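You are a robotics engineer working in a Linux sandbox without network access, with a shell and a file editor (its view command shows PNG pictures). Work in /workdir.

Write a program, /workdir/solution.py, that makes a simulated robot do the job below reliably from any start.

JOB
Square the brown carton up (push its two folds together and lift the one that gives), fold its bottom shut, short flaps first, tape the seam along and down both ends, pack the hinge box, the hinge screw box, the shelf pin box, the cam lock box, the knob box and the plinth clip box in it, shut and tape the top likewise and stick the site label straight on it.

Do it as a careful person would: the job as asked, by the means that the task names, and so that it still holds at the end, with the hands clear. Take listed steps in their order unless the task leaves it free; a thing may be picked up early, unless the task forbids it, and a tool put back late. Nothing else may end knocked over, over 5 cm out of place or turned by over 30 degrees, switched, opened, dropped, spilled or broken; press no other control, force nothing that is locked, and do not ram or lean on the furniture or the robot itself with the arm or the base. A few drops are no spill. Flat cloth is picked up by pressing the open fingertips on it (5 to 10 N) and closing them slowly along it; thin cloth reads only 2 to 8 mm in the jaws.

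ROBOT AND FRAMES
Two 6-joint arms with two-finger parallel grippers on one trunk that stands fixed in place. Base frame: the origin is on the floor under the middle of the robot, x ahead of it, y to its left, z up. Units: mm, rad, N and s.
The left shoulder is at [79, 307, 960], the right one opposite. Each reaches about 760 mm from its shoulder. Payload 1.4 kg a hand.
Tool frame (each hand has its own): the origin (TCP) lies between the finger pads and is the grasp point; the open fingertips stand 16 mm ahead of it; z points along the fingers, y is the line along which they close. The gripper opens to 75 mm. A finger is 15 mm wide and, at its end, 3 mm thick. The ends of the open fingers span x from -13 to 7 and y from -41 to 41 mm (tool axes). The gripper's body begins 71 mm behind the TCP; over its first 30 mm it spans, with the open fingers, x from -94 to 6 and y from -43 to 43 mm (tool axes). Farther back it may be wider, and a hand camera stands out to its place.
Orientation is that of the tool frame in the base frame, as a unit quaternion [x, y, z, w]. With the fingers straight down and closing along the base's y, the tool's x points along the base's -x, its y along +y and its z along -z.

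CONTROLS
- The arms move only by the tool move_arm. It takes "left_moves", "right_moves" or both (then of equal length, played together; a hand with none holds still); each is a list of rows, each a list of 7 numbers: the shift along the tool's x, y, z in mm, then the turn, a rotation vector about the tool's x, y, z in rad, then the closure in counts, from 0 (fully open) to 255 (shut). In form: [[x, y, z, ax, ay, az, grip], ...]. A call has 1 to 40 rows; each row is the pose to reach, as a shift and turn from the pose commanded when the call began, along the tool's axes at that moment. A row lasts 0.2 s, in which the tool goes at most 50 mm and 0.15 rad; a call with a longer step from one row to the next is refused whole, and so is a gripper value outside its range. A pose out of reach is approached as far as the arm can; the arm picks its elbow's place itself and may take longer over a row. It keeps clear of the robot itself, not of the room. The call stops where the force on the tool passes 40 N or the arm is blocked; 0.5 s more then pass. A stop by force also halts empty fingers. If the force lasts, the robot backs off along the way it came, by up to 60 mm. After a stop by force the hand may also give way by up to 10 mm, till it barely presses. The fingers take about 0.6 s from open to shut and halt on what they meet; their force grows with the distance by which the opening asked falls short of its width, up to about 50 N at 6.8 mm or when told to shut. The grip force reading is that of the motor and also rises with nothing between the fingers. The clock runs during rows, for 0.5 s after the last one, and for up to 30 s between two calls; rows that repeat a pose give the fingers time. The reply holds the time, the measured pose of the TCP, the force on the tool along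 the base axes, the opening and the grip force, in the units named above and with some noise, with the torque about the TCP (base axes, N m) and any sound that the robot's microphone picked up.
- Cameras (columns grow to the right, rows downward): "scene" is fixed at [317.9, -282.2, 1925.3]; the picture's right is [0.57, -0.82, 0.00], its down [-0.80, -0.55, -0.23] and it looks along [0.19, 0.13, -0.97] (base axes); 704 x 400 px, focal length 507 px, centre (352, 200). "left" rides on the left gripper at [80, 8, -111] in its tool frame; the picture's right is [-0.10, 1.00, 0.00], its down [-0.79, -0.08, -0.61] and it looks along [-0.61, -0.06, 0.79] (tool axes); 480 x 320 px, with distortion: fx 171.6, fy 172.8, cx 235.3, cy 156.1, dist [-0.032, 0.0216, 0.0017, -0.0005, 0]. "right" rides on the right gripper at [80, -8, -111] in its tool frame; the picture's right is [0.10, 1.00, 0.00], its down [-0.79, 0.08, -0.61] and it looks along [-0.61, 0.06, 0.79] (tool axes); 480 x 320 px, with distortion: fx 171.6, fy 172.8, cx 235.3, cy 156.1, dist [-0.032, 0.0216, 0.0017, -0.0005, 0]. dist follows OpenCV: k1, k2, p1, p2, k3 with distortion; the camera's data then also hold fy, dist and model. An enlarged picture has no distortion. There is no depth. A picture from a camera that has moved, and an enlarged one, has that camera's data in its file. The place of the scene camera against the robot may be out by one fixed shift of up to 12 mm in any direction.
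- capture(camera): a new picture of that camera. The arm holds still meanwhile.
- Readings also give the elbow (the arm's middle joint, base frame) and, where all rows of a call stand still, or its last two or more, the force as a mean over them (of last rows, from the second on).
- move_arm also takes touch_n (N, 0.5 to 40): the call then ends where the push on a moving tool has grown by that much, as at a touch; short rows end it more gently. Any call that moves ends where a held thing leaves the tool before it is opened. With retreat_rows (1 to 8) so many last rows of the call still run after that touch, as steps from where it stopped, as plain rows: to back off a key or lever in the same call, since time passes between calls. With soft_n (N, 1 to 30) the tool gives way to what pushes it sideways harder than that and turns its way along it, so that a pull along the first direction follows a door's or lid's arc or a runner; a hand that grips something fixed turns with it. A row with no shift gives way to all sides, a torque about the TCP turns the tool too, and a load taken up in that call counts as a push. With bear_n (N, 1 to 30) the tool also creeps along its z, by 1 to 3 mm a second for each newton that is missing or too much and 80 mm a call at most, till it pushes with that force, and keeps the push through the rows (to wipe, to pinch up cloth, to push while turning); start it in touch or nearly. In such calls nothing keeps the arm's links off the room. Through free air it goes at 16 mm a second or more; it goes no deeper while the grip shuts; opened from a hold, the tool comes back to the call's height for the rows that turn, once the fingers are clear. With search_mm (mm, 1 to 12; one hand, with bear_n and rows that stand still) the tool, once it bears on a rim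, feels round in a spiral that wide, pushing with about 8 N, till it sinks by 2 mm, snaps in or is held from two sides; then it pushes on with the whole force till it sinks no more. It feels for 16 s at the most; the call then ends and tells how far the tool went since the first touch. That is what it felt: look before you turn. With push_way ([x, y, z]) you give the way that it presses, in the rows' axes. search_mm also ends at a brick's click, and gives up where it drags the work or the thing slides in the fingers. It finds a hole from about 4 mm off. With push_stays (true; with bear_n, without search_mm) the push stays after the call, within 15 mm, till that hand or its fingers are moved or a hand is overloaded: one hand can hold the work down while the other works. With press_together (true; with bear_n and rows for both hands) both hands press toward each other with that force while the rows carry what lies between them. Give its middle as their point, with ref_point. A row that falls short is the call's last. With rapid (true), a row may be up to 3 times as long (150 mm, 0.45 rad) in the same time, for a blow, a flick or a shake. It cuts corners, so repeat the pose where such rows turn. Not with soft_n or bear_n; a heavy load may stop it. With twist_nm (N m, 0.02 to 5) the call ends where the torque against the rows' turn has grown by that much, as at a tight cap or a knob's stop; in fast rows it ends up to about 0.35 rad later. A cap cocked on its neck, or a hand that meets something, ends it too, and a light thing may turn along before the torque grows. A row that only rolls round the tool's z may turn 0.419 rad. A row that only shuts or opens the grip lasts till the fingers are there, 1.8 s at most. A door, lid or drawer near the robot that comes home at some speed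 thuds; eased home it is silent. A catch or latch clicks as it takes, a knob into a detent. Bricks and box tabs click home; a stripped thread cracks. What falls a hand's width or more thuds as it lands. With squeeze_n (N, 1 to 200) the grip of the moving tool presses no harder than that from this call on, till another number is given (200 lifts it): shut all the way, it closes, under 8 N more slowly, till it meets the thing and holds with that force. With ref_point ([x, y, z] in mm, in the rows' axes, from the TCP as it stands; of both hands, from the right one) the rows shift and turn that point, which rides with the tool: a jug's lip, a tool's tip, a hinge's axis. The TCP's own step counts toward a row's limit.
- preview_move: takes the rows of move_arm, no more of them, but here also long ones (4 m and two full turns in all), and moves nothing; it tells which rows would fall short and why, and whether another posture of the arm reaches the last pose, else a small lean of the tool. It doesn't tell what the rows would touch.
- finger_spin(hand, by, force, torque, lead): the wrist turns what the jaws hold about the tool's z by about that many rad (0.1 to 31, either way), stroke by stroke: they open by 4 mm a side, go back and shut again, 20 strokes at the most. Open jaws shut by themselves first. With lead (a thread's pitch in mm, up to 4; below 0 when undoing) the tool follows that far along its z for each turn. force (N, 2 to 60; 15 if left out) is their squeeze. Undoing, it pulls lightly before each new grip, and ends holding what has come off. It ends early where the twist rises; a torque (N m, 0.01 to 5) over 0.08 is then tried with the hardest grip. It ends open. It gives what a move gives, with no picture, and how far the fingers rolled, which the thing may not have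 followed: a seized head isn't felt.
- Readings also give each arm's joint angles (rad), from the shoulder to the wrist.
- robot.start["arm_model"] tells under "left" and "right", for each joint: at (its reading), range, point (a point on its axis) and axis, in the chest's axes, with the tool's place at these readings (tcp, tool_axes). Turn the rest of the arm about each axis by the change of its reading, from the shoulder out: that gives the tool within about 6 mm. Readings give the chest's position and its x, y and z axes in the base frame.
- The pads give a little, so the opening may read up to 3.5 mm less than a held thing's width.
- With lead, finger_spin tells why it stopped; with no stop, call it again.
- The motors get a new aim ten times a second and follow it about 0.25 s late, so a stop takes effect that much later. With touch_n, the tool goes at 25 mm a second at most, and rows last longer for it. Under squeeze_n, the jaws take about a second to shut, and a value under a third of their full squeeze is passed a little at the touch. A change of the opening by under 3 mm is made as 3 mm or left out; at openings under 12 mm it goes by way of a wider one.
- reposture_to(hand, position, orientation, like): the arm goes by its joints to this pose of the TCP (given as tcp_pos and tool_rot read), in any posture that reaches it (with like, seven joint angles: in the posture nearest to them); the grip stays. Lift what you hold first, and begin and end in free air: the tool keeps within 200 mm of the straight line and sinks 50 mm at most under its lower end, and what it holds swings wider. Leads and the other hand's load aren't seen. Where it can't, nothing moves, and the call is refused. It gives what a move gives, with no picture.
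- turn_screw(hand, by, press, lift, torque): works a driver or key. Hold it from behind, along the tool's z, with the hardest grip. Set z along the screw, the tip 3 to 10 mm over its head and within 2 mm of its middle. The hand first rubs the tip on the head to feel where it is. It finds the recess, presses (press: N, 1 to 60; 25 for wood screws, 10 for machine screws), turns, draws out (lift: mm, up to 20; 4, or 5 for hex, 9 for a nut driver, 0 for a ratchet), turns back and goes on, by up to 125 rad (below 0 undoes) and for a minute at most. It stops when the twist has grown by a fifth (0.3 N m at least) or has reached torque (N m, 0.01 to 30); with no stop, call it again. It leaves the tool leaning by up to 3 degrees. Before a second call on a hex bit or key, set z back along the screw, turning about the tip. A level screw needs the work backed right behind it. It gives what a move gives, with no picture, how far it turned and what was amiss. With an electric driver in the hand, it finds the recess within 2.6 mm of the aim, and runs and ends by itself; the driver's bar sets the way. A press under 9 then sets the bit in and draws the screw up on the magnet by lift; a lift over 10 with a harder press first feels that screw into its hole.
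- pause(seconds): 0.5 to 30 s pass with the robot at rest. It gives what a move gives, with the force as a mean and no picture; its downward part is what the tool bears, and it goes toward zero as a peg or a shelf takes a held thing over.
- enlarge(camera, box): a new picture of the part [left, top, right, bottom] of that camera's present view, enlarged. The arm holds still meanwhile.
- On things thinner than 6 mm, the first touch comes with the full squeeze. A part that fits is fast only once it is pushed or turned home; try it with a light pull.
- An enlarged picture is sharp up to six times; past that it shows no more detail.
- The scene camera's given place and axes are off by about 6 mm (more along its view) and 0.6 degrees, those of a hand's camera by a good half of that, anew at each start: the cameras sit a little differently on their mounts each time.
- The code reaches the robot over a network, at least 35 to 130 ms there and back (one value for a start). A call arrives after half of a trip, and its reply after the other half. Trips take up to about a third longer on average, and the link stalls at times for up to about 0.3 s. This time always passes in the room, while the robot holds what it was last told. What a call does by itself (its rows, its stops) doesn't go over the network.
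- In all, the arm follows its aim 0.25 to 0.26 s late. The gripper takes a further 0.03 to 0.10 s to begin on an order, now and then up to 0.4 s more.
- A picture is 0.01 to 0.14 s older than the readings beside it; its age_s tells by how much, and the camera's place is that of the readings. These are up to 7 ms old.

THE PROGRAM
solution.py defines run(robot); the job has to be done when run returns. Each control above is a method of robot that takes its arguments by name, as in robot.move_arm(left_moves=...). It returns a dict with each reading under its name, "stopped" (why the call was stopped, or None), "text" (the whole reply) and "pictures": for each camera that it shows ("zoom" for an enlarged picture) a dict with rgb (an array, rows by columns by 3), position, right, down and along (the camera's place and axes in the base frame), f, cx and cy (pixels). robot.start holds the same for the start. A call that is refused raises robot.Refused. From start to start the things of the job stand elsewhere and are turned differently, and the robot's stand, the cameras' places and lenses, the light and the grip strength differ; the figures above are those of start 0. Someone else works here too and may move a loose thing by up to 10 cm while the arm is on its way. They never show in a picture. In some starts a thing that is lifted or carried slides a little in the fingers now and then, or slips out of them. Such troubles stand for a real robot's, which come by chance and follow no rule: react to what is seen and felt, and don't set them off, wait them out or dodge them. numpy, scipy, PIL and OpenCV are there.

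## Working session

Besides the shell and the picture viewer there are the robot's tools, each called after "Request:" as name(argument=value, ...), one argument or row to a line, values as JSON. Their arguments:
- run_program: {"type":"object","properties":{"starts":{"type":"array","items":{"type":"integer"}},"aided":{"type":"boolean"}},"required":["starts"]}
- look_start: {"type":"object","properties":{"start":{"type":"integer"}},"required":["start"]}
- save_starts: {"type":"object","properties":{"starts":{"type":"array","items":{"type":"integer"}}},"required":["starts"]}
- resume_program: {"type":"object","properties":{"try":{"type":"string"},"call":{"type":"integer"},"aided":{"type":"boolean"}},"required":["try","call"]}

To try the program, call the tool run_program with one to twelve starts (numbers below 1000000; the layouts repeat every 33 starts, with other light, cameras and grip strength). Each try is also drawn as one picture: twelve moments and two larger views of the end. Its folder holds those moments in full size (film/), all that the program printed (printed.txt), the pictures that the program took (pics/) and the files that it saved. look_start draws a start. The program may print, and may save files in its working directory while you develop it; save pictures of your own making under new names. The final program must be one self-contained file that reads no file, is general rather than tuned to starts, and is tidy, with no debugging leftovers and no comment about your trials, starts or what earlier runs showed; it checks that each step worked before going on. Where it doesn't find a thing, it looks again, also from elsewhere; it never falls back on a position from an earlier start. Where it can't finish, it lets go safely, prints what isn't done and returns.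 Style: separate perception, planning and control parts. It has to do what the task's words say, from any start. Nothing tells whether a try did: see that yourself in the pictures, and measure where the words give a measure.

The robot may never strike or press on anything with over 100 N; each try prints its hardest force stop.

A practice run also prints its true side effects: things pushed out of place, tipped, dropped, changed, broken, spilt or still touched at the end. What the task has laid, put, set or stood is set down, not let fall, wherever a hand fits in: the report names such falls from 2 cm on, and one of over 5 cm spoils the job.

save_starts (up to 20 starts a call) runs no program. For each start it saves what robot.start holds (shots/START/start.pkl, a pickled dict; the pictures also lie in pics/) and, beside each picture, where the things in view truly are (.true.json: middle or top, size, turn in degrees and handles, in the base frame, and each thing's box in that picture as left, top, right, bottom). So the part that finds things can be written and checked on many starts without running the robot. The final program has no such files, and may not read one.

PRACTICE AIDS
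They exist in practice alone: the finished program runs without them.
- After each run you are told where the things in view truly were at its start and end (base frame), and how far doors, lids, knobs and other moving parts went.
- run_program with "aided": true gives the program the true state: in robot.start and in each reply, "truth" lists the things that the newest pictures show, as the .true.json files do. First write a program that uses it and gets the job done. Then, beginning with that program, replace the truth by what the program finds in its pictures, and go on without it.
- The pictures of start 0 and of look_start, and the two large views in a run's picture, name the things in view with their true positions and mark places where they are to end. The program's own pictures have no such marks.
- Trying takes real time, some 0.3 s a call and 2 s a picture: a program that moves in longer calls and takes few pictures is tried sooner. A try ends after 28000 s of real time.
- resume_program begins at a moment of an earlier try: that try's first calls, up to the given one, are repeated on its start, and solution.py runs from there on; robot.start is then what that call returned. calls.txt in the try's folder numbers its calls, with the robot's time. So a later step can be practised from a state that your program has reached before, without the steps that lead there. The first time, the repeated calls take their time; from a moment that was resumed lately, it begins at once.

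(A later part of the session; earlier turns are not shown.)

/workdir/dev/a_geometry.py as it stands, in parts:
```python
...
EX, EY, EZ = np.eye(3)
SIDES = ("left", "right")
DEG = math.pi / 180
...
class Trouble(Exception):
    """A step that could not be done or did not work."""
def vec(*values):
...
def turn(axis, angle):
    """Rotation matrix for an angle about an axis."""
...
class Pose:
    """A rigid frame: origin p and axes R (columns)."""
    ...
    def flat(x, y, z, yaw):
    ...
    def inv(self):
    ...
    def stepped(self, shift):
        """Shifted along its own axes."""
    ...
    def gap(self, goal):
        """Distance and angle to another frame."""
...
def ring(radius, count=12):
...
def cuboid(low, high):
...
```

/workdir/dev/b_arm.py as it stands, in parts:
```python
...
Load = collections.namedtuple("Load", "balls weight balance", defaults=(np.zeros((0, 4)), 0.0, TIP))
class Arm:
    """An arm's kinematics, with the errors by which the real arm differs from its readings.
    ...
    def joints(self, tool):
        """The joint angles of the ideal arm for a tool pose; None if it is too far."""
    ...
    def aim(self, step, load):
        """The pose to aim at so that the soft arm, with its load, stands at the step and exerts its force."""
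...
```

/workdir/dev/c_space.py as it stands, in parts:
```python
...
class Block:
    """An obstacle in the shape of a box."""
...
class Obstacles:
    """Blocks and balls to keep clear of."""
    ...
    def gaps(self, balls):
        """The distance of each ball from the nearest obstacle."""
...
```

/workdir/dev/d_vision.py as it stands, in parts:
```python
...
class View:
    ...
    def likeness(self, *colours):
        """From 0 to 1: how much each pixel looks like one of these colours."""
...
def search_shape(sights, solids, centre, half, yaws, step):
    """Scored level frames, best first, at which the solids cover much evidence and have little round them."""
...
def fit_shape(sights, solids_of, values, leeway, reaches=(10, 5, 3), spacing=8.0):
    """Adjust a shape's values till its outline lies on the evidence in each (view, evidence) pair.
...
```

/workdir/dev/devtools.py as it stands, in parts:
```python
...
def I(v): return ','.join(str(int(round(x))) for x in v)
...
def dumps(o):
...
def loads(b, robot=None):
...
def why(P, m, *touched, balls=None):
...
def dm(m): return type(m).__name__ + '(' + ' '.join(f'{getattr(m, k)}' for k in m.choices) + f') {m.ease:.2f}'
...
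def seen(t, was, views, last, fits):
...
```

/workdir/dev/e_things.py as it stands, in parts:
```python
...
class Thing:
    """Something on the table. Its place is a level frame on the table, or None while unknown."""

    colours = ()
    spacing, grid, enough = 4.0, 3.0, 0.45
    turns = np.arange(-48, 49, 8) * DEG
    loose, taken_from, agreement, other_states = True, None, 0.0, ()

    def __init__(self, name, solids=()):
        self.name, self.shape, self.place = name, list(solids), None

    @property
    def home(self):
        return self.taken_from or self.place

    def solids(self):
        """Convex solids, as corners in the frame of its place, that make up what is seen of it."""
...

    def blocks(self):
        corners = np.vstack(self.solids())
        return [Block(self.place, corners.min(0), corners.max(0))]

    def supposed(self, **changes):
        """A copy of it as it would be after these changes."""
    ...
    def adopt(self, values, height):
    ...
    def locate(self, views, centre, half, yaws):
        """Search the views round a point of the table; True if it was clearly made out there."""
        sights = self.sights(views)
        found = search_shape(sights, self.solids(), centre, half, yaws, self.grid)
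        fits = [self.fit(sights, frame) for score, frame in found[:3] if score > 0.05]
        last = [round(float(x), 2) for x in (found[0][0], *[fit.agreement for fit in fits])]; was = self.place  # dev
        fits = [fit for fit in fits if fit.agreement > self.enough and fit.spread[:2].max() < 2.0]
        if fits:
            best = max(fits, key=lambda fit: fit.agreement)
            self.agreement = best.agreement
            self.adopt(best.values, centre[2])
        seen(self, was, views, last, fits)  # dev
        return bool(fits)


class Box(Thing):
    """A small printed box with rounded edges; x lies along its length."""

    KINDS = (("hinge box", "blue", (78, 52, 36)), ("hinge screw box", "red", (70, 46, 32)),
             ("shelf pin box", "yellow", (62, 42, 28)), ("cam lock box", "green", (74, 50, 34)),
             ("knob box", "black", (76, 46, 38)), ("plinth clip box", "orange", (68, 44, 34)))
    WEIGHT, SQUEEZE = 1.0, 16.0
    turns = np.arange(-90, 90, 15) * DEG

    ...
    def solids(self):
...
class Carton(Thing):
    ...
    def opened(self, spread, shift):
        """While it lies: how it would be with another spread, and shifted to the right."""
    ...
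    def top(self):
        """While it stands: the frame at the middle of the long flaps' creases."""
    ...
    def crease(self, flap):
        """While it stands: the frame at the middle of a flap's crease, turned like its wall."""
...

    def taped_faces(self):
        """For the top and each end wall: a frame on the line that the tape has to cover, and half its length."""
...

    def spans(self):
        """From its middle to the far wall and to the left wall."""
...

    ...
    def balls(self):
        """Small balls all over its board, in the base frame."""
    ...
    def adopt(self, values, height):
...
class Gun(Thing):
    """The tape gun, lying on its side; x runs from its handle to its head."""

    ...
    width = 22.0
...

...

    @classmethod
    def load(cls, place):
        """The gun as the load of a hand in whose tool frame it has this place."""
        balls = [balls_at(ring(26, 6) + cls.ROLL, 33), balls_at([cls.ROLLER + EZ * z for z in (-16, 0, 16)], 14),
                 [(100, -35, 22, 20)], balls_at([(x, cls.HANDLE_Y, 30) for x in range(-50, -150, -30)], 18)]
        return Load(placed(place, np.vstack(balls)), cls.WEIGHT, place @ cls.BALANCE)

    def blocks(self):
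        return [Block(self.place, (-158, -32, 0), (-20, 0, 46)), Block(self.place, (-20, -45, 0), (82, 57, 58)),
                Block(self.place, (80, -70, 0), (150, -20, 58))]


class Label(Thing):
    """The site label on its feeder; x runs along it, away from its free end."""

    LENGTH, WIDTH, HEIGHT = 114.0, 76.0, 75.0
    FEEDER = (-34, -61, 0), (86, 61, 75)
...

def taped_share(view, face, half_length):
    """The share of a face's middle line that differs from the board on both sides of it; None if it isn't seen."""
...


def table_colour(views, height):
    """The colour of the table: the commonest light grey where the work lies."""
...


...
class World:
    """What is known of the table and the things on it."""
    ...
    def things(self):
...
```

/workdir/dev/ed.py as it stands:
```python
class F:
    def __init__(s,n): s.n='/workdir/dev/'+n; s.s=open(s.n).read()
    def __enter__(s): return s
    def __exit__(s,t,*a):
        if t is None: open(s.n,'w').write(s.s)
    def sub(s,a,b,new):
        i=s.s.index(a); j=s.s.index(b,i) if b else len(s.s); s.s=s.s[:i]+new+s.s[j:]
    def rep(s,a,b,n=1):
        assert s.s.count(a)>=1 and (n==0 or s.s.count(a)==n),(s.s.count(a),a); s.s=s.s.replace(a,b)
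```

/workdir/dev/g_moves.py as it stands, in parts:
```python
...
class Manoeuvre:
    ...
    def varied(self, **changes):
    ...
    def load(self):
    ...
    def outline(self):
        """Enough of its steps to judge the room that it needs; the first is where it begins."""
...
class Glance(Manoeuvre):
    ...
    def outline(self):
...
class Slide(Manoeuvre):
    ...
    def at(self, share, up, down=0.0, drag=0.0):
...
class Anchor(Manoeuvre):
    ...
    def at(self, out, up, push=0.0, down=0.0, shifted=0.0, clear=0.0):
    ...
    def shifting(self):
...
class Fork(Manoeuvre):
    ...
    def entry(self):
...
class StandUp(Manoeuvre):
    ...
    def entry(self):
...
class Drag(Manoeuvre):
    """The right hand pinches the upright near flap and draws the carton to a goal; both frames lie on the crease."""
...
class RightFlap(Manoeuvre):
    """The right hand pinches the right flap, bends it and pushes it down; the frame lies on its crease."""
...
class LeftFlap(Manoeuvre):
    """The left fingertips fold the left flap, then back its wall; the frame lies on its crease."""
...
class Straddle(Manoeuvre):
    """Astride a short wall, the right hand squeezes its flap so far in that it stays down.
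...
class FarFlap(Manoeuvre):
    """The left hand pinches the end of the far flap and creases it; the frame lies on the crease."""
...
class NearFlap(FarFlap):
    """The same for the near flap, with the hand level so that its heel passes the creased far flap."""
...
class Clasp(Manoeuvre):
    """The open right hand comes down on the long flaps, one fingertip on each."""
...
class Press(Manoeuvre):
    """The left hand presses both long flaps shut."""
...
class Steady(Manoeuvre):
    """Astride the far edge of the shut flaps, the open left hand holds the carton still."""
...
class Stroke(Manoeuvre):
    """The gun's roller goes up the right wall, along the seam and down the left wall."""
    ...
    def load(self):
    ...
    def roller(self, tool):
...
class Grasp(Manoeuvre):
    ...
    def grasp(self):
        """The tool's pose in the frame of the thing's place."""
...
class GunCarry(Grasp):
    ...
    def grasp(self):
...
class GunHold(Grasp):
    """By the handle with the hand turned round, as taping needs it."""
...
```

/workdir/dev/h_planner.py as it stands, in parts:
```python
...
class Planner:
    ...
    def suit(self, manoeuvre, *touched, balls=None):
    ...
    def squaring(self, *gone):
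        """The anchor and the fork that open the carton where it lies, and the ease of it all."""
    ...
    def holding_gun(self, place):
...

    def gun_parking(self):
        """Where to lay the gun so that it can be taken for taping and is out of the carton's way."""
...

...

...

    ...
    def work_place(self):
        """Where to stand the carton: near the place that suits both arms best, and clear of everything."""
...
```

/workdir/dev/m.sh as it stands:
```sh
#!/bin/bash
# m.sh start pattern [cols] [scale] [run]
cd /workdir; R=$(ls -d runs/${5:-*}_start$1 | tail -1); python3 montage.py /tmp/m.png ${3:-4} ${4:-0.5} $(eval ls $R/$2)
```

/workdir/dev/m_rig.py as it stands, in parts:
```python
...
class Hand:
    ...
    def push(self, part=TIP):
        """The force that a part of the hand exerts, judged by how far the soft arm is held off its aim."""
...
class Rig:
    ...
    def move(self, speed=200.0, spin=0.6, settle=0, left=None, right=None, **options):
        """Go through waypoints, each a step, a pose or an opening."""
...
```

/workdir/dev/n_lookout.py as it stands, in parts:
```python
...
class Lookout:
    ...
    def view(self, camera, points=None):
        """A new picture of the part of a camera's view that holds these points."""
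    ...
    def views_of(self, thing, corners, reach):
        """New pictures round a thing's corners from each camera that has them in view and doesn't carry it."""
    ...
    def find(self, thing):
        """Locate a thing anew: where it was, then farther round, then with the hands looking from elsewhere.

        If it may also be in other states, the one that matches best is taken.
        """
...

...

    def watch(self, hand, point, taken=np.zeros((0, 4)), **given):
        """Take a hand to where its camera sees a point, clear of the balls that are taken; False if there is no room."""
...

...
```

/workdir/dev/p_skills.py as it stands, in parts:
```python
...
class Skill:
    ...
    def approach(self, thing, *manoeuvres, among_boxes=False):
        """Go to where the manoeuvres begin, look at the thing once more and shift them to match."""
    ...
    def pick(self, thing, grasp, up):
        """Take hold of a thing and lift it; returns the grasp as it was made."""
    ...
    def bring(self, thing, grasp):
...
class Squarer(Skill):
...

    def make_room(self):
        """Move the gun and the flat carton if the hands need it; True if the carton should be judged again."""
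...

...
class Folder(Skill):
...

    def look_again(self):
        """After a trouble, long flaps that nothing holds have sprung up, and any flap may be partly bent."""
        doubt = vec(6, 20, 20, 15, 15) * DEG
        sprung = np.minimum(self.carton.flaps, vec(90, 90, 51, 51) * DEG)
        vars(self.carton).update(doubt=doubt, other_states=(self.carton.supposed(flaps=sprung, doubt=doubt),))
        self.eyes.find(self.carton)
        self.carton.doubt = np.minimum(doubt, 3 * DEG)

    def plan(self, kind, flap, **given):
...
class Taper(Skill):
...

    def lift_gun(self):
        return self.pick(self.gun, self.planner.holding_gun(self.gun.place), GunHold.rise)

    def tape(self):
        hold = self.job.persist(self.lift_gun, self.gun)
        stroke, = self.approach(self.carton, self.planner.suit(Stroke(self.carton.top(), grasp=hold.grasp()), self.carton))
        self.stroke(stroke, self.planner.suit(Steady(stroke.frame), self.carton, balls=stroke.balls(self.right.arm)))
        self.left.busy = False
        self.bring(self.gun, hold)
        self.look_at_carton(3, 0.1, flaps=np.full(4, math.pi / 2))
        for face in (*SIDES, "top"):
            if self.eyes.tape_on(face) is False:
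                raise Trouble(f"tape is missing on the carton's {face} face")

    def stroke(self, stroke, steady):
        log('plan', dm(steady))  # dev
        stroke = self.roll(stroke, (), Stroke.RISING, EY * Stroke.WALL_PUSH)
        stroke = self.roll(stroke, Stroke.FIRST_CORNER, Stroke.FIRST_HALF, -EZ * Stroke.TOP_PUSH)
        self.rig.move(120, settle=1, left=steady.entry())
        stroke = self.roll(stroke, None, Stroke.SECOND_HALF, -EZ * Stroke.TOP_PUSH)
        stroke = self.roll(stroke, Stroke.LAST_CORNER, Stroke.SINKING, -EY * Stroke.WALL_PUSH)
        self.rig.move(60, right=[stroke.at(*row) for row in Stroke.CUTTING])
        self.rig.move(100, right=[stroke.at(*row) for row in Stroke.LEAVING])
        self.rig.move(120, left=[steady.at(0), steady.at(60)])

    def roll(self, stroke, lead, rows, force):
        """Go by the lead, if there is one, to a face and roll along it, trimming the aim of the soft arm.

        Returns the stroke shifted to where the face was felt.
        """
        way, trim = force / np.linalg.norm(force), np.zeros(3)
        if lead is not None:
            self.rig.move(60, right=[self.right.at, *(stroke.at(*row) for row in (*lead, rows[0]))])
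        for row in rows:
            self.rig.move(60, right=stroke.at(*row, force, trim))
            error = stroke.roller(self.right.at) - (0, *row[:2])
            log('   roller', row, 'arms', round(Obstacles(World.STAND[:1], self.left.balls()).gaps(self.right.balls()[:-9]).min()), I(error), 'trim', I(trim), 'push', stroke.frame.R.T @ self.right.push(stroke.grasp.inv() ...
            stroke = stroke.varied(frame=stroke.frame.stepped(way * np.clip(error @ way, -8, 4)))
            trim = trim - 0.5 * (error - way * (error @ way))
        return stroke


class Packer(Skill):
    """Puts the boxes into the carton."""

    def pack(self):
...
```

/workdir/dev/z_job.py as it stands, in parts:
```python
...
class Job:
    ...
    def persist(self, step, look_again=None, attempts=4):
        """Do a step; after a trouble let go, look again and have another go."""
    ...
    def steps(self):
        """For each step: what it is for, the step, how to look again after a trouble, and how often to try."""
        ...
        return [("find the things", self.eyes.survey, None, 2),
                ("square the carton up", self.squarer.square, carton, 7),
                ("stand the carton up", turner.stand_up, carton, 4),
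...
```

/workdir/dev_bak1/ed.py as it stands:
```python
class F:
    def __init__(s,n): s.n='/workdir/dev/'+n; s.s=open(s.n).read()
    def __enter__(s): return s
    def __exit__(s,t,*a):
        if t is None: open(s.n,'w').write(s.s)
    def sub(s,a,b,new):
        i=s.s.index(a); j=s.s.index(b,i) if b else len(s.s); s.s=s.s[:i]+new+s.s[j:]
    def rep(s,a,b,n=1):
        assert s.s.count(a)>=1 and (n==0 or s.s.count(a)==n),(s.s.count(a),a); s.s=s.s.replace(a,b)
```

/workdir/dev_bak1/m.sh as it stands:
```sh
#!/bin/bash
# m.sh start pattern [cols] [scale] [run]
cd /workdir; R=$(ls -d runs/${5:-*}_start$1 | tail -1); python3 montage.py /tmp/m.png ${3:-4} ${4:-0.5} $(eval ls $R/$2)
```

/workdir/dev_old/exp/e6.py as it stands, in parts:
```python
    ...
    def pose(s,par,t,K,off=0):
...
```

View /tmp/m.png

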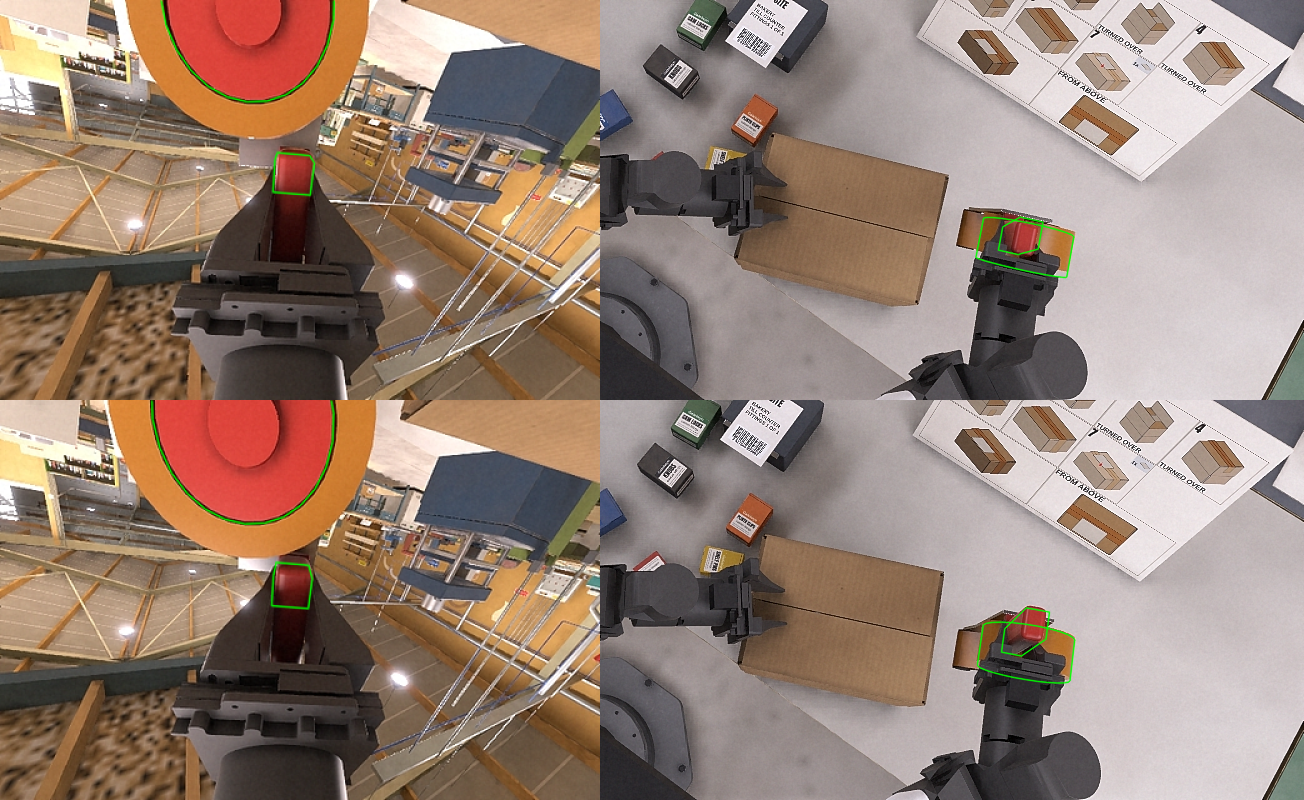

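```bash
cd /workdir/dev
python3 - <<'E'
from ed import *
with F('e_things.py') as f:
    f.sub("    def taped_faces(self):","    def spans(self):","")
    f.sub("def taped_share(","def table_colour(","")
    f.rep("    loose, taken_from, agreement, other_states = True, None, 0.0, ()","    loose, taken_from, other_states = True, None, ()")
    f.sub('''        """Search the views round a point of the table; True if it was clearly''',"\n\nclass Box(",'''        """Search the views round a point of the table and take the best fit, which is returned; None if there is none."""
        sights = self.sights(views)
        found = search_shape(sights, self.solids(), centre, half, yaws, self.grid)
        fits = [self.fit(sights, frame) for score, frame in found[:3] if score > 0.05]
        last = [round(float(x), 2) for x in (found[0][0], *[fit.agreement for fit in fits])]; was = self.place  # dev
        best = max(fits, key=lambda fit: fit.agreement, default=None)
        if best:
            self.adopt(best.values, centre[2])
            last += [round(best.spread[:2].max(), 1)] * bool(best.spread[:2].max() > 1.5)  # dev
        seen(self, was, views, last, fits)  # dev
        return best
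''')
    f.rep('''    def blocks(self):
        return [Block(self.place, (-158, -32, 0), (-20, 0, 46))''','''    @classmethod
    def held(cls, views, tool, grasp):
        """The tool's pose in the frame of the gun that it holds, going by the red hub and the handle's end."""
        red_parts = ring(35.5, 24) + cls.ROLL + EZ * 26, cuboid((-156, -31, 18), (-100, -9, 45))

        def place(values):
            return Pose(values[:3], turn(EY, values[3])) @ grasp.inv()

        fit = fit_shape([(view, view.likeness("scarlet")) for view in views],
                        lambda values: [tool @ place(values) @ part for part in red_parts],
                        np.zeros(4), (8, 2, 2, 0.2), (25, 16, 10, 6, 3), 3.0)
        log('   held', fit.values[:3], fit.values[3] / DEG, fit.agreement, 'roller', grasp @ place(fit.values) @ cls.ROLLER - cls.ROLLER)  # dev
        return place(fit.values * (1, 0, 1, 1)).inv() if fit.agreement > 0.5 else grasp

    def blocks(self):
        return [Block(self.place, (-158, -32, 0), (-20, 0, 46))''')
with F('n_lookout.py') as f:
    f.sub("        If it may also be in other states, the one that matches best is taken.","    def watch(self",'''        If it may also be in other states, the one that matches best is taken. A surprise needs a better match.
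        """
        for stage, needed in enumerate(((0.6, 0.72), (thing.enough, 0.72), (thing.enough, 0.6), (thing.enough,) * 2)):
            states = [state.supposed() for state in (thing, *thing.other_states)]
            corners = np.vstack([state.corners() for state in states])
            for hand in self.rig.hands.values():
                if stage > 1 and not hand.busy:
                    self.watch(hand, corners.mean(0), distance=110 + 90 * stage)
            reach, turns = (140, thing.turns) if stage else (25, vec(0, -6, 6) * DEG)
            views = self.views_of(thing, corners, reach + 5)
            fits = {state: fit for state in states
                    if views and (fit := state.locate(views, state.place.p, (reach, reach), state.place.yaw + turns))}
            best = max(fits, key=lambda state: fits[state].agreement + 0.03 * (state is states[0]), default=None)
            surprise = best is not states[0] or thing.place.gap(best.place)[0] > 30
            if best and fits[best].agreement > needed[int(surprise)] and fits[best].spread[:2].max() < 2.0:
                vars(thing).update(vars(best), other_states=())
                return
        raise Trouble(f"the {thing.name} is not to be seen")

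    def hold_on_gun(self, grasp):
        """The right hand's grasp of the gun: this one, unless the gun is seen to have slid in the fingers."""
        tool = self.rig.right.at
        views = self.view("right"), self.view("scene", tool @ grasp.inv() @ cuboid((-200, -70, -20), (-60, 30, 80)))
        if SAVE: open(f'held_{self.rig.robot.n:04d}.pkl', 'wb').write(dumps((views, tool, grasp)))  # dev
        held = Gun.held(views, tool, grasp)
        return held if math.dist(held.inv() @ Gun.ROLLER, grasp.inv() @ Gun.ROLLER) > 7 else grasp

''')
with F('p_skills.py') as f:
    f.sub("    def lift_gun(self):","\n\nclass Packer",'''    def tape(self):
        hold, stroke = self.job.persist(self.start_strip, functools.partial(self.eyes.find, self.gun), 5)
        steady = self.planner.suit(Steady(self.carton.top()), self.carton, balls=stroke.balls(self.right.arm))
        log('plan', dm(steady))  # dev
        stroke = self.lead(stroke, Stroke.FIRST_CORNER, Stroke.FIRST_HALF[0])
        stroke, first_laid = self.roll(stroke, Stroke.FIRST_HALF, -EZ * Stroke.TOP_PUSH)
        self.rig.move(120, settle=1, left=steady.entry())
        stroke, second_laid = self.roll(stroke, Stroke.SECOND_HALF, -EZ * Stroke.TOP_PUSH)
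        stroke = self.lead(stroke, Stroke.LAST_CORNER, Stroke.SINKING[0])
        stroke, end_laid = self.roll(stroke, Stroke.SINKING, -EY * Stroke.WALL_PUSH)
        self.rig.move(60, right=[stroke.at(*row) for row in Stroke.CUTTING])
        self.rig.move(100, right=[stroke.at(*row) for row in Stroke.LEAVING])
        self.rig.move(120, left=[steady.at(0), steady.at(60)])
        self.left.busy = False
        self.bring(self.gun, hold)
        if not (first_laid and second_laid and end_laid):
            raise Trouble("the strip of tape has a gap")

    def start_strip(self):
        """Take the gun and tape the right wall; returns the gun's grasp and the stroke."""
        hold = self.pick(self.gun, self.planner.holding_gun(self.gun.place), GunHold.rise)
        stroke, = self.approach(self.carton, self.planner.taping(hold.grasp()))
        stroke = self.planner.taping(self.eyes.hold_on_gun(stroke.grasp))
        if stroke.ease < 0:
            raise Trouble("the tape gun has slid in the fingers")
        self.rig.move(60, right=[stroke.outline()[0], stroke.at(*Stroke.RISING[0])])
        stroke, laid = self.roll(stroke, Stroke.RISING, EY * Stroke.WALL_PUSH)
        if not laid:
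            raise Trouble("the tape did not stick")
        return hold, stroke

    def lead(self, stroke, rows, landing):
        """Take the roller round a corner; returns the stroke suited to how the gun then sits in the fingers."""
        self.rig.move(60, settle=1, right=[self.right.at, *(stroke.at(*row) for row in rows)])
        stroke = stroke.varied(grasp=self.eyes.hold_on_gun(stroke.grasp))
        self.rig.move(60, right=[stroke.at(*rows[-1]), stroke.at(*landing)])
        return stroke

    def roll(self, stroke, rows, force):
        """Roll along a face, trimming the aim of the soft arm.

        Returns the stroke shifted to where the face was felt, and whether tape was heard to run out unbroken.
        """
        way, trim = force / np.linalg.norm(force), np.zeros(3)
        self.rig.heard.clear()
        for row in rows:
            self.rig.move(60, right=stroke.at(*row, force, trim))
            error = stroke.roller(self.right.at) - (0, *row[:2])
            log('   roller', row, 'arms', round(Obstacles(World.STAND[:1], self.left.balls()).gaps(self.right.balls()[:-14]).min()), round(Obstacles(World.STAND[:1], self.left.balls()).gaps(self.right.balls()[-14:]).min()), I(error), 'trim', I(trim), 'push', stroke.frame.R.T @ self.right.push(stroke.grasp.inv() @ Gun.ROLLER))  # dev
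            stroke = stroke.varied(frame=stroke.frame.stepped(way * np.clip(error @ way, -8, 4)))
            trim = trim - 0.5 * (error - way * (error @ way))
        return stroke, "rip" in self.rig.heard and "snap" not in self.rig.heard
''')
    f.rep('''    def make_room(self):''','''    def look_again(self):
        """After a trouble the carton may stand open by any angle."""
        self.carton.doubt = vec(10, 1, 1, 1, 1) * DEG
        self.carton.other_states = [self.carton.opened(spread * DEG, 0) for spread in (2, 20, 40, 65, 90)]
        self.eyes.find(self.carton)
        self.carton.doubt = np.minimum(self.carton.doubt, 2 * DEG)

    def make_room(self):''')
with F('h_planner.py') as f:
    f.rep('''    def gun_parking(self):''','''    def taping(self, grasp):
        return self.suit(Stroke(self.world.carton.top(), grasp=grasp), self.world.carton)

    def gun_parking(self):''')
with F('z_job.py') as f:
    f.rep("self.squarer.square, carton, 7","self.squarer.square, self.squarer.look_again, 7")
E
cat > /tmp/t.py <<'E'
exec(open('/workdir/dev/off.py').read()); exec(open('/workdir/dev/devtools.py').read())
log=print
g=GunHold(Pose(),pitch=105).grasp()
for r in ('076','077'):
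    at,(v,s,l)=loads(open(f'/workdir/runs/{r}_start0/views.pkl','rb').read())
    Gun.held([v,s],at,g)
for cp in ('073_start0/cp_09','073_start2/cp_09','073_start2/cp_19','073_start3/cp_19'):
    n,job=loads(open(f'/workdir/runs/{cp}.pkl','rb').read()); P=job.planner; job.world.gun.loose=False
    print(cp, I(job.world.carton.place.p))
    for a in (-15,-10,-5,0,5,10,15):
        m=P.taping((Pose((5,0,0),turn(EY,a*DEG))@g.inv()).inv()); print(a,dm(m),why(P,m,job.world.carton))
E
python3 /tmp/t.py; grep -v "^   roller\|rip" ../runs/073_start5/log.txt | cut -c1-220 | head -30
```

```text
   held [ 5.5 -1.5  2.4] -5.7818288800674615 0.8275862068965517 roller [  5.1   1.5 -19.2]
   held [-0.4 -1.4  1.2] 1.5694922075922422 0.8243243243243243 roller [-0.1  1.4  3.7]
073_start0/cp_09 472,-292,741
-15 Stroke() 1.00 step2 joints 58,4,116,5,-57,-23
-10 Stroke() 1.00 step2 joints 58,2,123,-6,-54,-30
-5 Stroke() 1.00 step7 joints 59,-4,116,0,-52,-33
0 Stroke() 1.00 step2 joints 57,-2,134,-28,-48,-40
5 Stroke() 1.00 step2 joints 57,-3,139,-37,-44,-44
10 Stroke() 1.00 step8 joints 48,-13,144,-36,-31,-30
15 Stroke() 1.00 step8 joints 47,-12,148,-46,-27,-32
073_start2/cp_09 475,-269,742
-15 Stroke() 1.00 step2 joints 59,12,107,10,-59,-20
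-10 Stroke() 1.00 step2 joints 59,9,114,-3,-57,-27
-5 Stroke() 1.00 step7 joints 60,3,108,2,-54,-31
0 Stroke() 1.00 step7 joints 59,0,115,-9,-51,-36
5 Stroke() 1.00 step7 joints 59,-2,121,-19,-48,-41
10 Stroke() 1.00 step8 joints 51,-6,138,-37,-36,-29
15 Stroke() 1.00 step2 joints 56,3,141,-54,-38,-50
073_start2/cp_19 464,-266,742
-15 Stroke() 1.00 step2 joints 61,16,122,-9,-59,-20
-10 Stroke() 1.00 step2 joints 61,15,128,-23,-57,-27
-5 Stroke() 1.00 step7 joints 62,5,125,-17,-55,-30
0 Stroke() 1.00 step8 joints 54,3,142,-39,-41,-22
5 Stroke() 1.00 step2 joints 61,16,143,-59,-48,-43
10 Stroke() 1.00 step2 joints 60,18,147,-70,-43,-47
15 Stroke() 0.62 step2 joints 59,20,150,-80,-38,-50
073_start3/cp_19 464,-269,743
-15 Stroke() 1.00 step2 joints 61,16,122,-9,-59,-20
-10 Stroke() 1.00 step2 joints 61,14,128,-23,-57,-27
-5 Stroke() 1.00 step7 joints 62,5,125,-17,-55,-30
0 Stroke() 1.00 step8 joints 54,2,143,-38,-41,-22
5 Stroke() 1.00 step2 joints 60,15,143,-59,-48,-43
10 Stroke() 1.00 step2 joints 59,17,147,-70,-43,-47
15 Stroke() 0.34 step2 joints 58,20,150,-80,-38,-50

== checkpoint 01 call 63 t110 -> square
plan Fork(64) 1.00 Anchor(55 22) 0.97
[68]  saw carton by srl [0.63, 0.83, 0.83, 0.83] at 487,-265/3 moved 0,0/-0.0 spread 2 flaps 0,0,0,0
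   flat 403.66 [ -28.8 -276.2    5.2] [-22.3 127.3   1.1]
   span 16.19
   !! 78 stopped in row 17 (left hand): the force on the tool passed its limit at 40 N (the readings are from after the stop)
TROUBLE 78 stopped in row 17 (left hand): the force on the tool passed its limit at 40 N (the readings are from after the stop); the commanded pose is now the measured one
    truth: carton 502,-249,743 yaw -89.0 tilt 1, bw 116, lw 64
[85]  saw carton by srl [0.18, 0.08, 0.21, 0.14] FAILED
[88]  saw carton by srl [0.23, 0.18, 0.13, 0.13] FAILED
[94]  saw carton by srl [0.23, 0.07, 0.09, 0.04] FAILED
[99]  saw carton by srl [0.28, 0.18, 0.18, 0.17] FAILED
GAVE UP 99 the carton is not to be seen
```

```bash
cd /workdir/dev && sed -n '/^class Anchor/,/^class StandUp/p' g_moves.py; sed -n '69,82p' ../runs/073_start5/calls.txt | cut -c1-200; ./m.sh 5 'peek_*.jpg' 3 1; cat > /tmp/t.py <<'E'
exec(open('/workdir/dev/off.py').read()); exec(open('/workdir/dev/devtools.py').read())
n,job=loads(open(f'/workdir/runs/073_start5/cp_01.pkl','rb').read()); P=job.planner
a,f,e=P.squaring(); print(a.shift,a.along,e)
for s in a.shifting(): print(I(P.arms['left'].joints(s.pose)/DEG), I(P.arms['left'].joints(P.arms['left'].aim(s,Load()))/DEG), s.force, I(s.pose@s.part))
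for t in job.world.things(): print(t.name, I(t.place.p))
E
python3 /tmp/t.py
```

```text
class Anchor(Manoeuvre):
    """The shut left hand on the table beside the left fold; later it shifts the carton and leans clear of it."""

    side, choices = "left", dict(pitch=(85, 75, 65, 55), lean=(22, 32, 42))

    def at(self, out, up, push=0.0, down=0.0, shifted=0.0, clear=0.0):
        clear = max(clear, np.interp(self.spread, (70, 100), (0, 1)))
        point = (self.along, 125 + out - self.shift * shifted, up)
        pose = facing(point, 0, self.pitch, 0, -self.lean - (45 - self.lean) * clear, TIP_CORNER)
        return self.step(pose, SHUT, vec(0, -push, -down), TIP_CORNER)

    def landing(self):
        return [self.at(5, 10), self.at(4, 4), self.at(0, 3), self.at(0, 0, down=8)]

    def shifting(self):
        return [self.at(0, 0, 2, 2), self.at(0, 5, 3), self.at(0, 5, 3, 0, 0.8, 0.3), self.at(0, 5, 3, 0, 1, 1),
                self.at(0, 0, 2, 5, 1, 1)]

    def leaving(self):
        return [self.at(out, up, shifted=1, clear=1) for out, up in ((0, 0), (8, 20), (60, 75), (150, 130))]

    def outline(self):
        return [self.at(10, 50), self.at(5, 8), self.at(0, 8, shifted=1, clear=1), *self.leaving()[1:]]


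class Fork(Manoeuvre):
    """The open right hand on the right fold: one pad pushes it, and the other finger keeps the top wall down."""

    choices = dict(pitch=(88, 80, 72, 64, 56))
    LEAN = 14.0
    PAD_END = vec(7, -OPEN / 2, 16)
    drop = FULL_DROP = OPEN * sin(LEAN)

    @staticmethod
    def force(spread):
        """Sideways and upward: the push toward the other fold that bends the walls at this angle."""
        torque = np.interp(spread, (30, 45), (560, 450))
        return vec(240 + 170 * cos(spread), -170 * sin(spread)) * torque / (170 * 240 * sin(spread))

    def at(self, y, z, push=0.0, lift=0.0):
        pose = facing((self.along - 7, y, z), 0, self.pitch, 0, self.LEAN, self.PAD_END)
        return self.step(pose, OPEN, vec(0, push, lift), self.PAD_END)

    def on(self, spread, effort=1.0, shifted=0.0, off=0.0, down=0.0):
        push, lift = self.force(spread) * effort
        y = -123 - 170 * cos(spread) + self.drop * min(sin(self.LEAN), cos(spread) / sin(spread)) - self.shift * shifted
        return self.at(y - min(off, 15), 6 + 170 * sin(spread) - self.drop + off, push, lift - down)

    def seated(self, tool, spread):
        """The same manoeuvre for a fingertip that has come to sit this far below the fold."""
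        height = (self.frame.inv() @ tool @ self.PAD_END)[2]
        return self.varied(drop=np.clip(6 + 170 * sin(spread) - height, 0, self.FULL_DROP))

    def entry(self):
        if self.spread < Carton.STILL_FLAT / DEG:
            return [self.at(-306, 60), self.at(-306, 8)]
        return [self.on(self.spread, 0, off=off) for off in (50, 8)]

    def outline(self):
        return [*self.entry(), self.on(max(self.spread, 45)), self.on(75), self.on(75, shifted=1),
                self.on(145, shifted=1), self.on(85, 0, 1, 50)]


class StandUp(Manoeuvre):
69 122.8 s enlarge
70 125.7 s move_arm
71 127.5 s move_arm
72 129.3 s move_arm
73 130.9 s move_arm
74 132.5 s move_arm
75 136.0 s move_arm
76 138.4 s move_arm
77 140.8 s move_arm
78 144.7 s move_arm
79 144.8 s enlarge
80 145.6 s move_arm
81 147.4 s move_arm
82 149.3 s move_arm
100 -18 0.7215993757489446
-41,48,100,-7,10,-47 -42,48,100,-7,9,-48 [ 0.1 -2.  -2. ] 459,-57,740
-41,47,100,-6,10,-47 -42,47,99,-9,8,-48 [ 0.1 -3.   0. ] 459,-57,745
-46,56,86,-5,10,-54 -47,55,85,-8,8,-55 [ 0.1 -3.   0. ] 463,-137,745
-45,58,94,-26,2,-61 -46,57,93,-28,0,-62 [ 0.1 -3.   0. ] 464,-157,745
-45,59,94,-27,2,-61 -45,60,95,-23,1,-61 [ 0.1 -2.  -5. ] 464,-157,740
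carton 487,-266,740
tape gun 519,-567,740
site label 551,44,740
instruction card 724,-388,740
hinge box 342,277,740
hinge screw box 305,66,740
shelf pin box 436,217,740
cam lock box 544,258,740
knob box 416,128,740
plinth clip box 443,44,740
```

View /workdir/runs/073_start5/film.png

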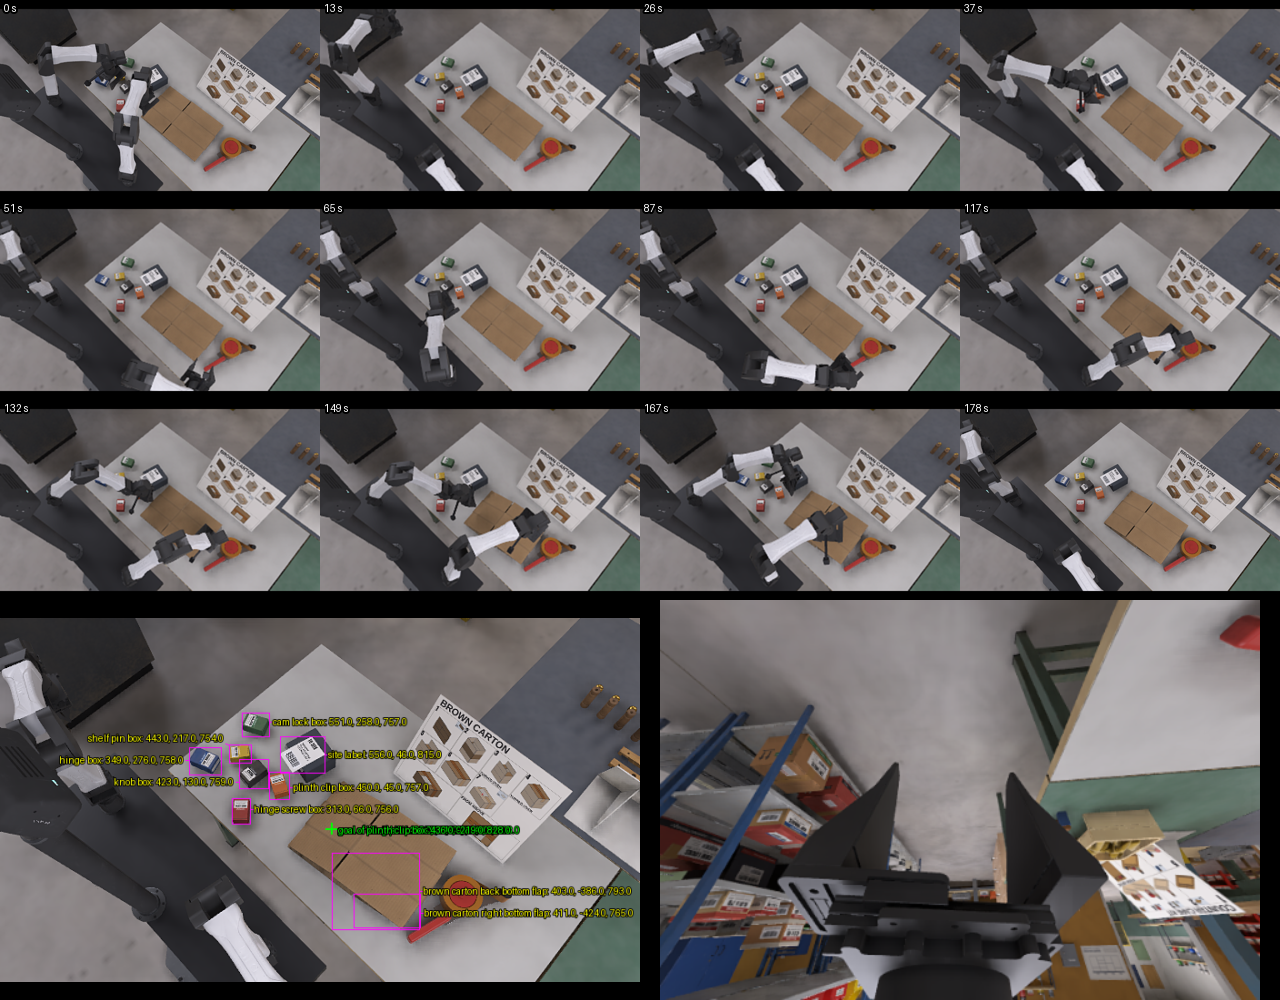

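```bash
cd /workdir/dev && python3 - <<'E'
from ed import *
with F('g_moves.py') as f:
    f.rep("self.at(0, 5, 3), self.at(0, 5, 3, 0, 0.8, 0.3), self.at(0, 5, 3, 0, 1, 1),","self.at(-2, 12, 3), self.at(-2, 12, 3, 0, 0.8, 0.3), self.at(-2, 12, 3, 0, 1, 1),")
E
cat > /tmp/t.py <<'E'
exec(open('/workdir/dev/off.py').read()); exec(open('/workdir/dev/devtools.py').read())
n,job=loads(open(f'/workdir/runs/073_start6/cp_09.pkl','rb').read()); P=job.planner; c=job.world.carton; A=P.arms['left']
print(I(c.place.p), c.place.yaw/DEG, A.offsets/DEG)
c.flaps=np.full(4,math.pi/2)
st=P.suit(Steady(c.top()),c); print(dm(st))
for s in st.entry(): 
    q=A.joints(A.aim(s,Load())); print(I(A.joints(s.pose)/DEG), None if q is None else I(q/DEG), round(A.room(A.aim(s,Load()))/DEG))
# feasibility maps with ideal arms
arms={s:Arm(s) for s in SIDES}
g=GunHold(Pose(),pitch=105).grasp()
def room(m,steps=None):
    best=-99
    free=m.choices
    for vals in itertools.product(*free.values()):
        t=m.varied(**dict(zip(free,vals))); a=arms[t.side]
        ss=steps(t) if steps else t.outline()
        best=max(best,min(min(a.room(s.pose),a.room(a.aim(s,t.load()))) for s in ss)/DEG)
        if best>15: break
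    return best
for shut in (False,True):
  for yaw in (15,22,29):
    print('shut',shut,'yaw',yaw)
    for y in (-225,-240,-255,-270,-285,-300):
        row=[]
        for x in (415,430,445,460,475,490):
            k=c.supposed(place=Pose.flat(x,y,740,yaw*DEG),other_end_shut=shut,spread=math.pi/2)
            r={'N':room(NearFlap(k.crease(2),start=0)),'F':room(FarFlap(k.crease(3),start=0)),'P':room(Press(k.top())),'S':room(Steady(k.top(),heading=-105,pitch=12).varied(choices={}),lambda t:t.entry()),'T':room(Stroke(k.top(),grasp=g)),'C':room(Clasp(k.top())),'L':room(LeftFlap(k.crease(0))),'R':room(RightFlap(k.crease(1))),'l':room(Straddle(k.crease(0),inward=-1)),'r':room(Straddle(k.crease(1),inward=1))}
            w=min(r,key=r.get); row.append(f'{w}{r[w]:4.0f}')
        print(y,'  '.join(row))
E
export OMP_NUM_THREADS=1; python3 /tmp/t.py; grep -h -A4 "plan Drag" ../runs/073_start*/log.txt | grep "saw\|Drag" | cut -c1-140 | head -40
```

```text
465,-265,739 13.944138467542325 [ 0.1 -2.1  1.8 -1.4  2.1 -2.2]
Steady(-98 12) 1.00
-49,37,91,-18,-11,4 -49,39,93,-12,-11,4 63
-49,35,89,-14,-11,4 -49,35,89,-14,-11,4 59
-38,38,81,-12,-31,9 -38,38,81,-12,-31,9 52
-30,66,44,1,-53,-44 -30,66,44,1,-53,-44 14
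-30,69,49,-8,-52,-44 -30,69,49,-8,-52,-44 19
-31,67,54,-12,-52,-44 -31,67,54,-12,-52,-44 25
-31,67,54,-12,-52,-44 -31,75,59,1,-46,-38 29
shut False yaw 15
-225 C  15  N  16  l  18  l  17  S   3  S -57
-240 R  15  N  17  N  19  S  12  S -13  S -57
-255 C  15  N  18  S  18  S   5  S -57  S -57
-270 C  15  r  17  S  12  S  -9  S -57  S -57
-285 r  16  r  15  S   4  S -57  S -57  S -57
-300 C  20  S  10  S -57  S -57  S -57  S -57
shut False yaw 22
-225 N  15  N  16  r  16  N  16  C  17  R  15
-240 N  16  N  17  N  15  N  17  C  16  R  14
-255 N  17  N  19  N  16  C  17  C  15  R  12
-270 N  18  N  16  L  17  C  16  R  14  S  10
-285 N  16  C  17  C  16  R  15  R  12  S   2
-300 r  17  r  16  R  15  R  13  S   9  S -57
shut False yaw 29
-225 N  12  N  13  N  15  R  15  R  12  R   7
-240 N  13  N  15  C  16  R  14  R  11  R   4
-255 N  15  N  16  R  15  R  12  R   9  R  -1
-270 N  16  R  15  R  13  R  11  R   7  R  -9
-285 R  15  R  14  R  12  R   9  R   5  R -57
-300 R  14  R  12  R  10  R   7  R  -0  R -57
shut True yaw 15
-225 N   3  N   5  N   8  N  10  S  12  S -57
-240 N   4  N   7  N   9  N  12  S   5  S -57
-255 N   6  N   8  N  11  S  13  S  -8  S -57
-270 N   8  N  10  N  12  S   5  S -57  S -57
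-285 N  10  N  12  S  11  S -57  S -57  S -57
-300 N  11  N  14  S   1  S -57  S -57  S -57
shut True yaw 22
-225 N  -2  N  -0  N   2  N   5  N   7  N   9
-240 N  -1  N   2  N   4  N   6  N   9  N  11
-255 N   1  N   3  N   6  N   8  N  10  N  12
-270 N   3  N   5  N   7  N  10  N  12  N  14
-285 N   5  N   7  N   9  N  11  N  14  S   9
-300 N   7  N   9  N  11  N  13  S  14  S  -2
shut True yaw 29
-225 N  -6  N  -4  N  -2  N   0  N   2  N   5
-240 N  -4  N  -2  N  -0  N   2  N   4  N   6
-255 N  -2  N  -0  N   2  N   4  N   6  N   8
-270 N   0  N   2  N   4  N   6  N   8  N  10
-285 N   2  N   4  N   6  N   8  N  10  N  12
-300 N   4  N   6  N   8  N  10  N  12  N  14
plan Drag(90 -90) 1.00
[459]  saw carton by srl [0.3, 0.96, 0.96, 0.96] at 442,-241/24 moved 0,-1/-0.0 spread 90 flaps 0,0,0,1
[466]  saw carton by srl [0.26, 0.94, 0.95, 0.94] at 441,-242/24 moved -1,-1/0.1 spread 91 flaps 0,1,2,0
plan Drag(90 -90) 1.00
[526]  saw carton by srl [0.31, 0.85, 0.85, 0.85] at 441,-241/24 moved 1,0/0.5 spread 91 flaps 82,86,3,38
[533]  saw carton by srl [0.33, 0.84, 0.84, 0.84] at 441,-241/23 moved 0,0/-0.2 spread 92 flaps 83,87,2,37
plan Drag(90 -90) 1.00
[472]  saw carton by srl [0.35, 0.94, 0.94, 0.95] at 460,-265/21 moved 0,0/-0.2 spread 91 flaps 0,-1,0,1
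[479]  saw carton by srl [0.29, 0.94, 0.94, 0.93] at 461,-265/22 moved 0,0/0.1 spread 91 flaps -1,0,2,1
plan Drag(90 -90) 1.00
[539]  saw carton by srl [0.32, 0.9, 0.88, 0.9] at 464,-270/21 moved 1,-1/0.2 spread 92 flaps 80,79,3,38
[546]  saw carton by srl [0.33, 0.87, 0.85, 0.87] at 464,-266/20 moved 1,4/-0.4 spread 92 flaps 80,79,3,38
plan Drag(90 -90) 1.00
[440]  saw carton by srl [0.3, 0.88, 0.88, 0.92] at 457,-284/20 moved -1,-1/-0.2 spread 92 flaps -4,-1,1,0
[447]  saw carton by srl [0.29, 0.91, 0.91, 0.89] at 464,-268/20 moved 7,16/-0.2 spread 92 flaps -4,-1,1,1
plan Drag(90 -90) 1.00
[280]  saw carton by sr [0.37, 0.94, 0.93, 0.92] at 447,-241/24 moved 2,1/0.7 spread 91 flaps -8,-1,0,0
[286]  saw carton by sr [0.38, 0.92, 0.91, 0.92] at 459,-253/23 moved 12,-12/-1.4 spread 90 flaps -8,-1,1,0
```

```bash
cd /workdir/dev && sed -n '/^class StandUp/,/^class RightFlap/p' g_moves.py; cat > /tmp/t.py <<'E'
exec(open('/workdir/dev/off.py').read()); exec(open('/workdir/dev/devtools.py').read())
for s in (0,1,2,3,6,7,8):
  row=[]
  for cp in ('04','06','07','08','10','12','14','16','17','18','19','20'):
    try: n,job=loads(open(f'/workdir/runs/073_start{s}/cp_{cp}.pkl','rb').read())
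    except FileNotFoundError: continue
    P=job.planner; c=job.world.carton; w=P.work_place()
    row.append(f'{cp}:{I(c.place.p[:2]-w.p[:2])}/{c.place.yaw/DEG:.0f}')
    if cp=='08':
        d=P.suit(Drag(c.crease(2), goal=c.supposed(place=w).crease(2)), c); info=dm(d)+why(P,d,c)
  print(s,I(w.p[:2]),' '.join(row),info)
E
python3 /tmp/t.py
```

```text
class StandUp(Manoeuvre):
    """Hooks the lying carton's upper flap, pinches it, carries the carton to a goal and tips it onto its far end.

    The frame and the goal lie on the edge that it tips over.
    """

    choices = dict(hook=(30, 35, 40, 45), hang=(80, 75, 70, 65), roll=(90, -90))
    LANDING = vec(Carton.HALF_WIDTH - 3, 0, 0)

    def at(self, share, tilt, pitch, opening, slack=0.0, up=0.0, back=0.0):
        edge = self.frame.toward(self.goal, share).moved(EZ * up)
        flap_end = edge @ tilted((0, 0, 0), EY, tilt) @ tilted((-self.length, 0, 174), EY, pitch - tilt)
        return Step(flap_end @ facing((22 - back, 0, slack), 0, 0, self.roll), opening)

    def entry(self):
        return [self.at(0, 0, self.hook, 70, slack, back=back) for slack, back in ((-8, 28), (22, 0))]

    def raised(self):
        """The tilt at which the flap is pinched: well before the carton would topple by itself."""
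        return min(self.hook, self.length / 6.6)

    def hooking(self):
        return [self.at(0, self.raised() * share, self.hook, opening, slack)
                for share, opening, slack in ((0.33, 56, 24), (0.66, 42, 18), (1, 26, 10))]

    def pinch(self):
        return self.at(0, self.raised(), self.hook, SHUT)

    def carrying(self):
        tilts = {share: self.hook + (self.hang - self.hook) * share for share in (0.1, 0.25, 0.5, 0.75, 1)}
        return [self.at(share, tilt, tilt, SHUT, up=16) for share, tilt in tilts.items()]

    def tipping(self):
        rows = *[(self.hang, SHUT)] * 3, *[(self.hang, 24)] * 4, (82, 36), (85, 50)
        return [self.at(1, tilt, self.hang, opening) for tilt, opening in rows]

    def leaving(self):
        return self.at(1, 85, self.hang, 50, back=60)

    def outline(self):
        return [*self.entry(), self.pinch(), *self.carrying()[2::2], self.tipping()[-1], self.leaving()]


class Drag(Manoeuvre):
    """The right hand pinches the upright near flap and draws the carton to a goal; both frames lie on the crease."""

    choices = dict(pitch=(90, 75, 105, 60), heading=(-90, 90))

    def at(self, share, up, opening):
        return Step(self.frame.toward(self.goal, share) @ facing((0, 0, 62 + up), self.heading, self.pitch), opening)

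    def outline(self):
        return [self.at(0, 60, 45), self.at(0, 0, 45), self.at(1, 0, 45), self.at(1, 60, 45)]


class RightFlap(Manoeuvre):
0 490,-285 04:2,-4/22 06:2,-15/21 07:-3,-5/21 08:-3,-7/20 10:-18,-2/23 Drag(60 -90) 0.64step0 joints 4,9,79,83,-29,72
1 460,-240 04:-10,-13/23 06:-8,-24/20 07:-12,-14/19 08:-16,-17/18 10:-18,-15/18 12:-16,3/24 14:-18,0/24 16:-18,-2/23 17:-19,-1/24 18:-20,-1/23 19:-19,-1/23 Drag(75 -90) -1.17step3 aim
2 475,-255 04:3,-7/21 06:2,-20/19 07:-2,-12/19 08:0,-14/18 10:-1,-10/18 12:-12,-8/22 14:-15,-10/22 16:-11,-17/21 17:-13,-14/21 18:-12,-14/21 19:-11,-11/20 20:-10,-12/20 Drag(60 -90) 0.08step0 joints 9,12,76,87,-30,79
3 475,-255 04:4,-2/22 06:8,-12/22 07:5,-2/21 08:4,-3/21 10:4,-2/21 12:-15,7/21 14:-17,-28/21 16:-10,-16/20 17:-10,-15/20 18:-11,-14/20 19:-11,-14/20 20:-11,-14/20 Drag(60 -90) 0.69step0 joints 5,11,76,84,-29,72
6 460,-255 04:4,-1/22 06:8,-18/15 07:5,-10/15 08:5,-10/14 Drag(105 90) -1.10step0 aim
7 460,-255 04:1,-1/22 06:8,-12/17 07:6,-5/17 08:5,-6/16 10:7,-4/16 Drag(105 90) 0.04step0 joints 19,11,81,89,-15,-87
8 460,-255 04:4,-2/22 06:8,-11/21 07:4,-1/20 08:1,-4/19 10:0,1/19 12:-15,13/23 14:-7,-1/22 16:-4,-4/22 17:-4,-2/23 18:-5,-2/23 19:-5,-2/23 20:-7,80/34 Drag(60 -90) -1.04step0 aim
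```

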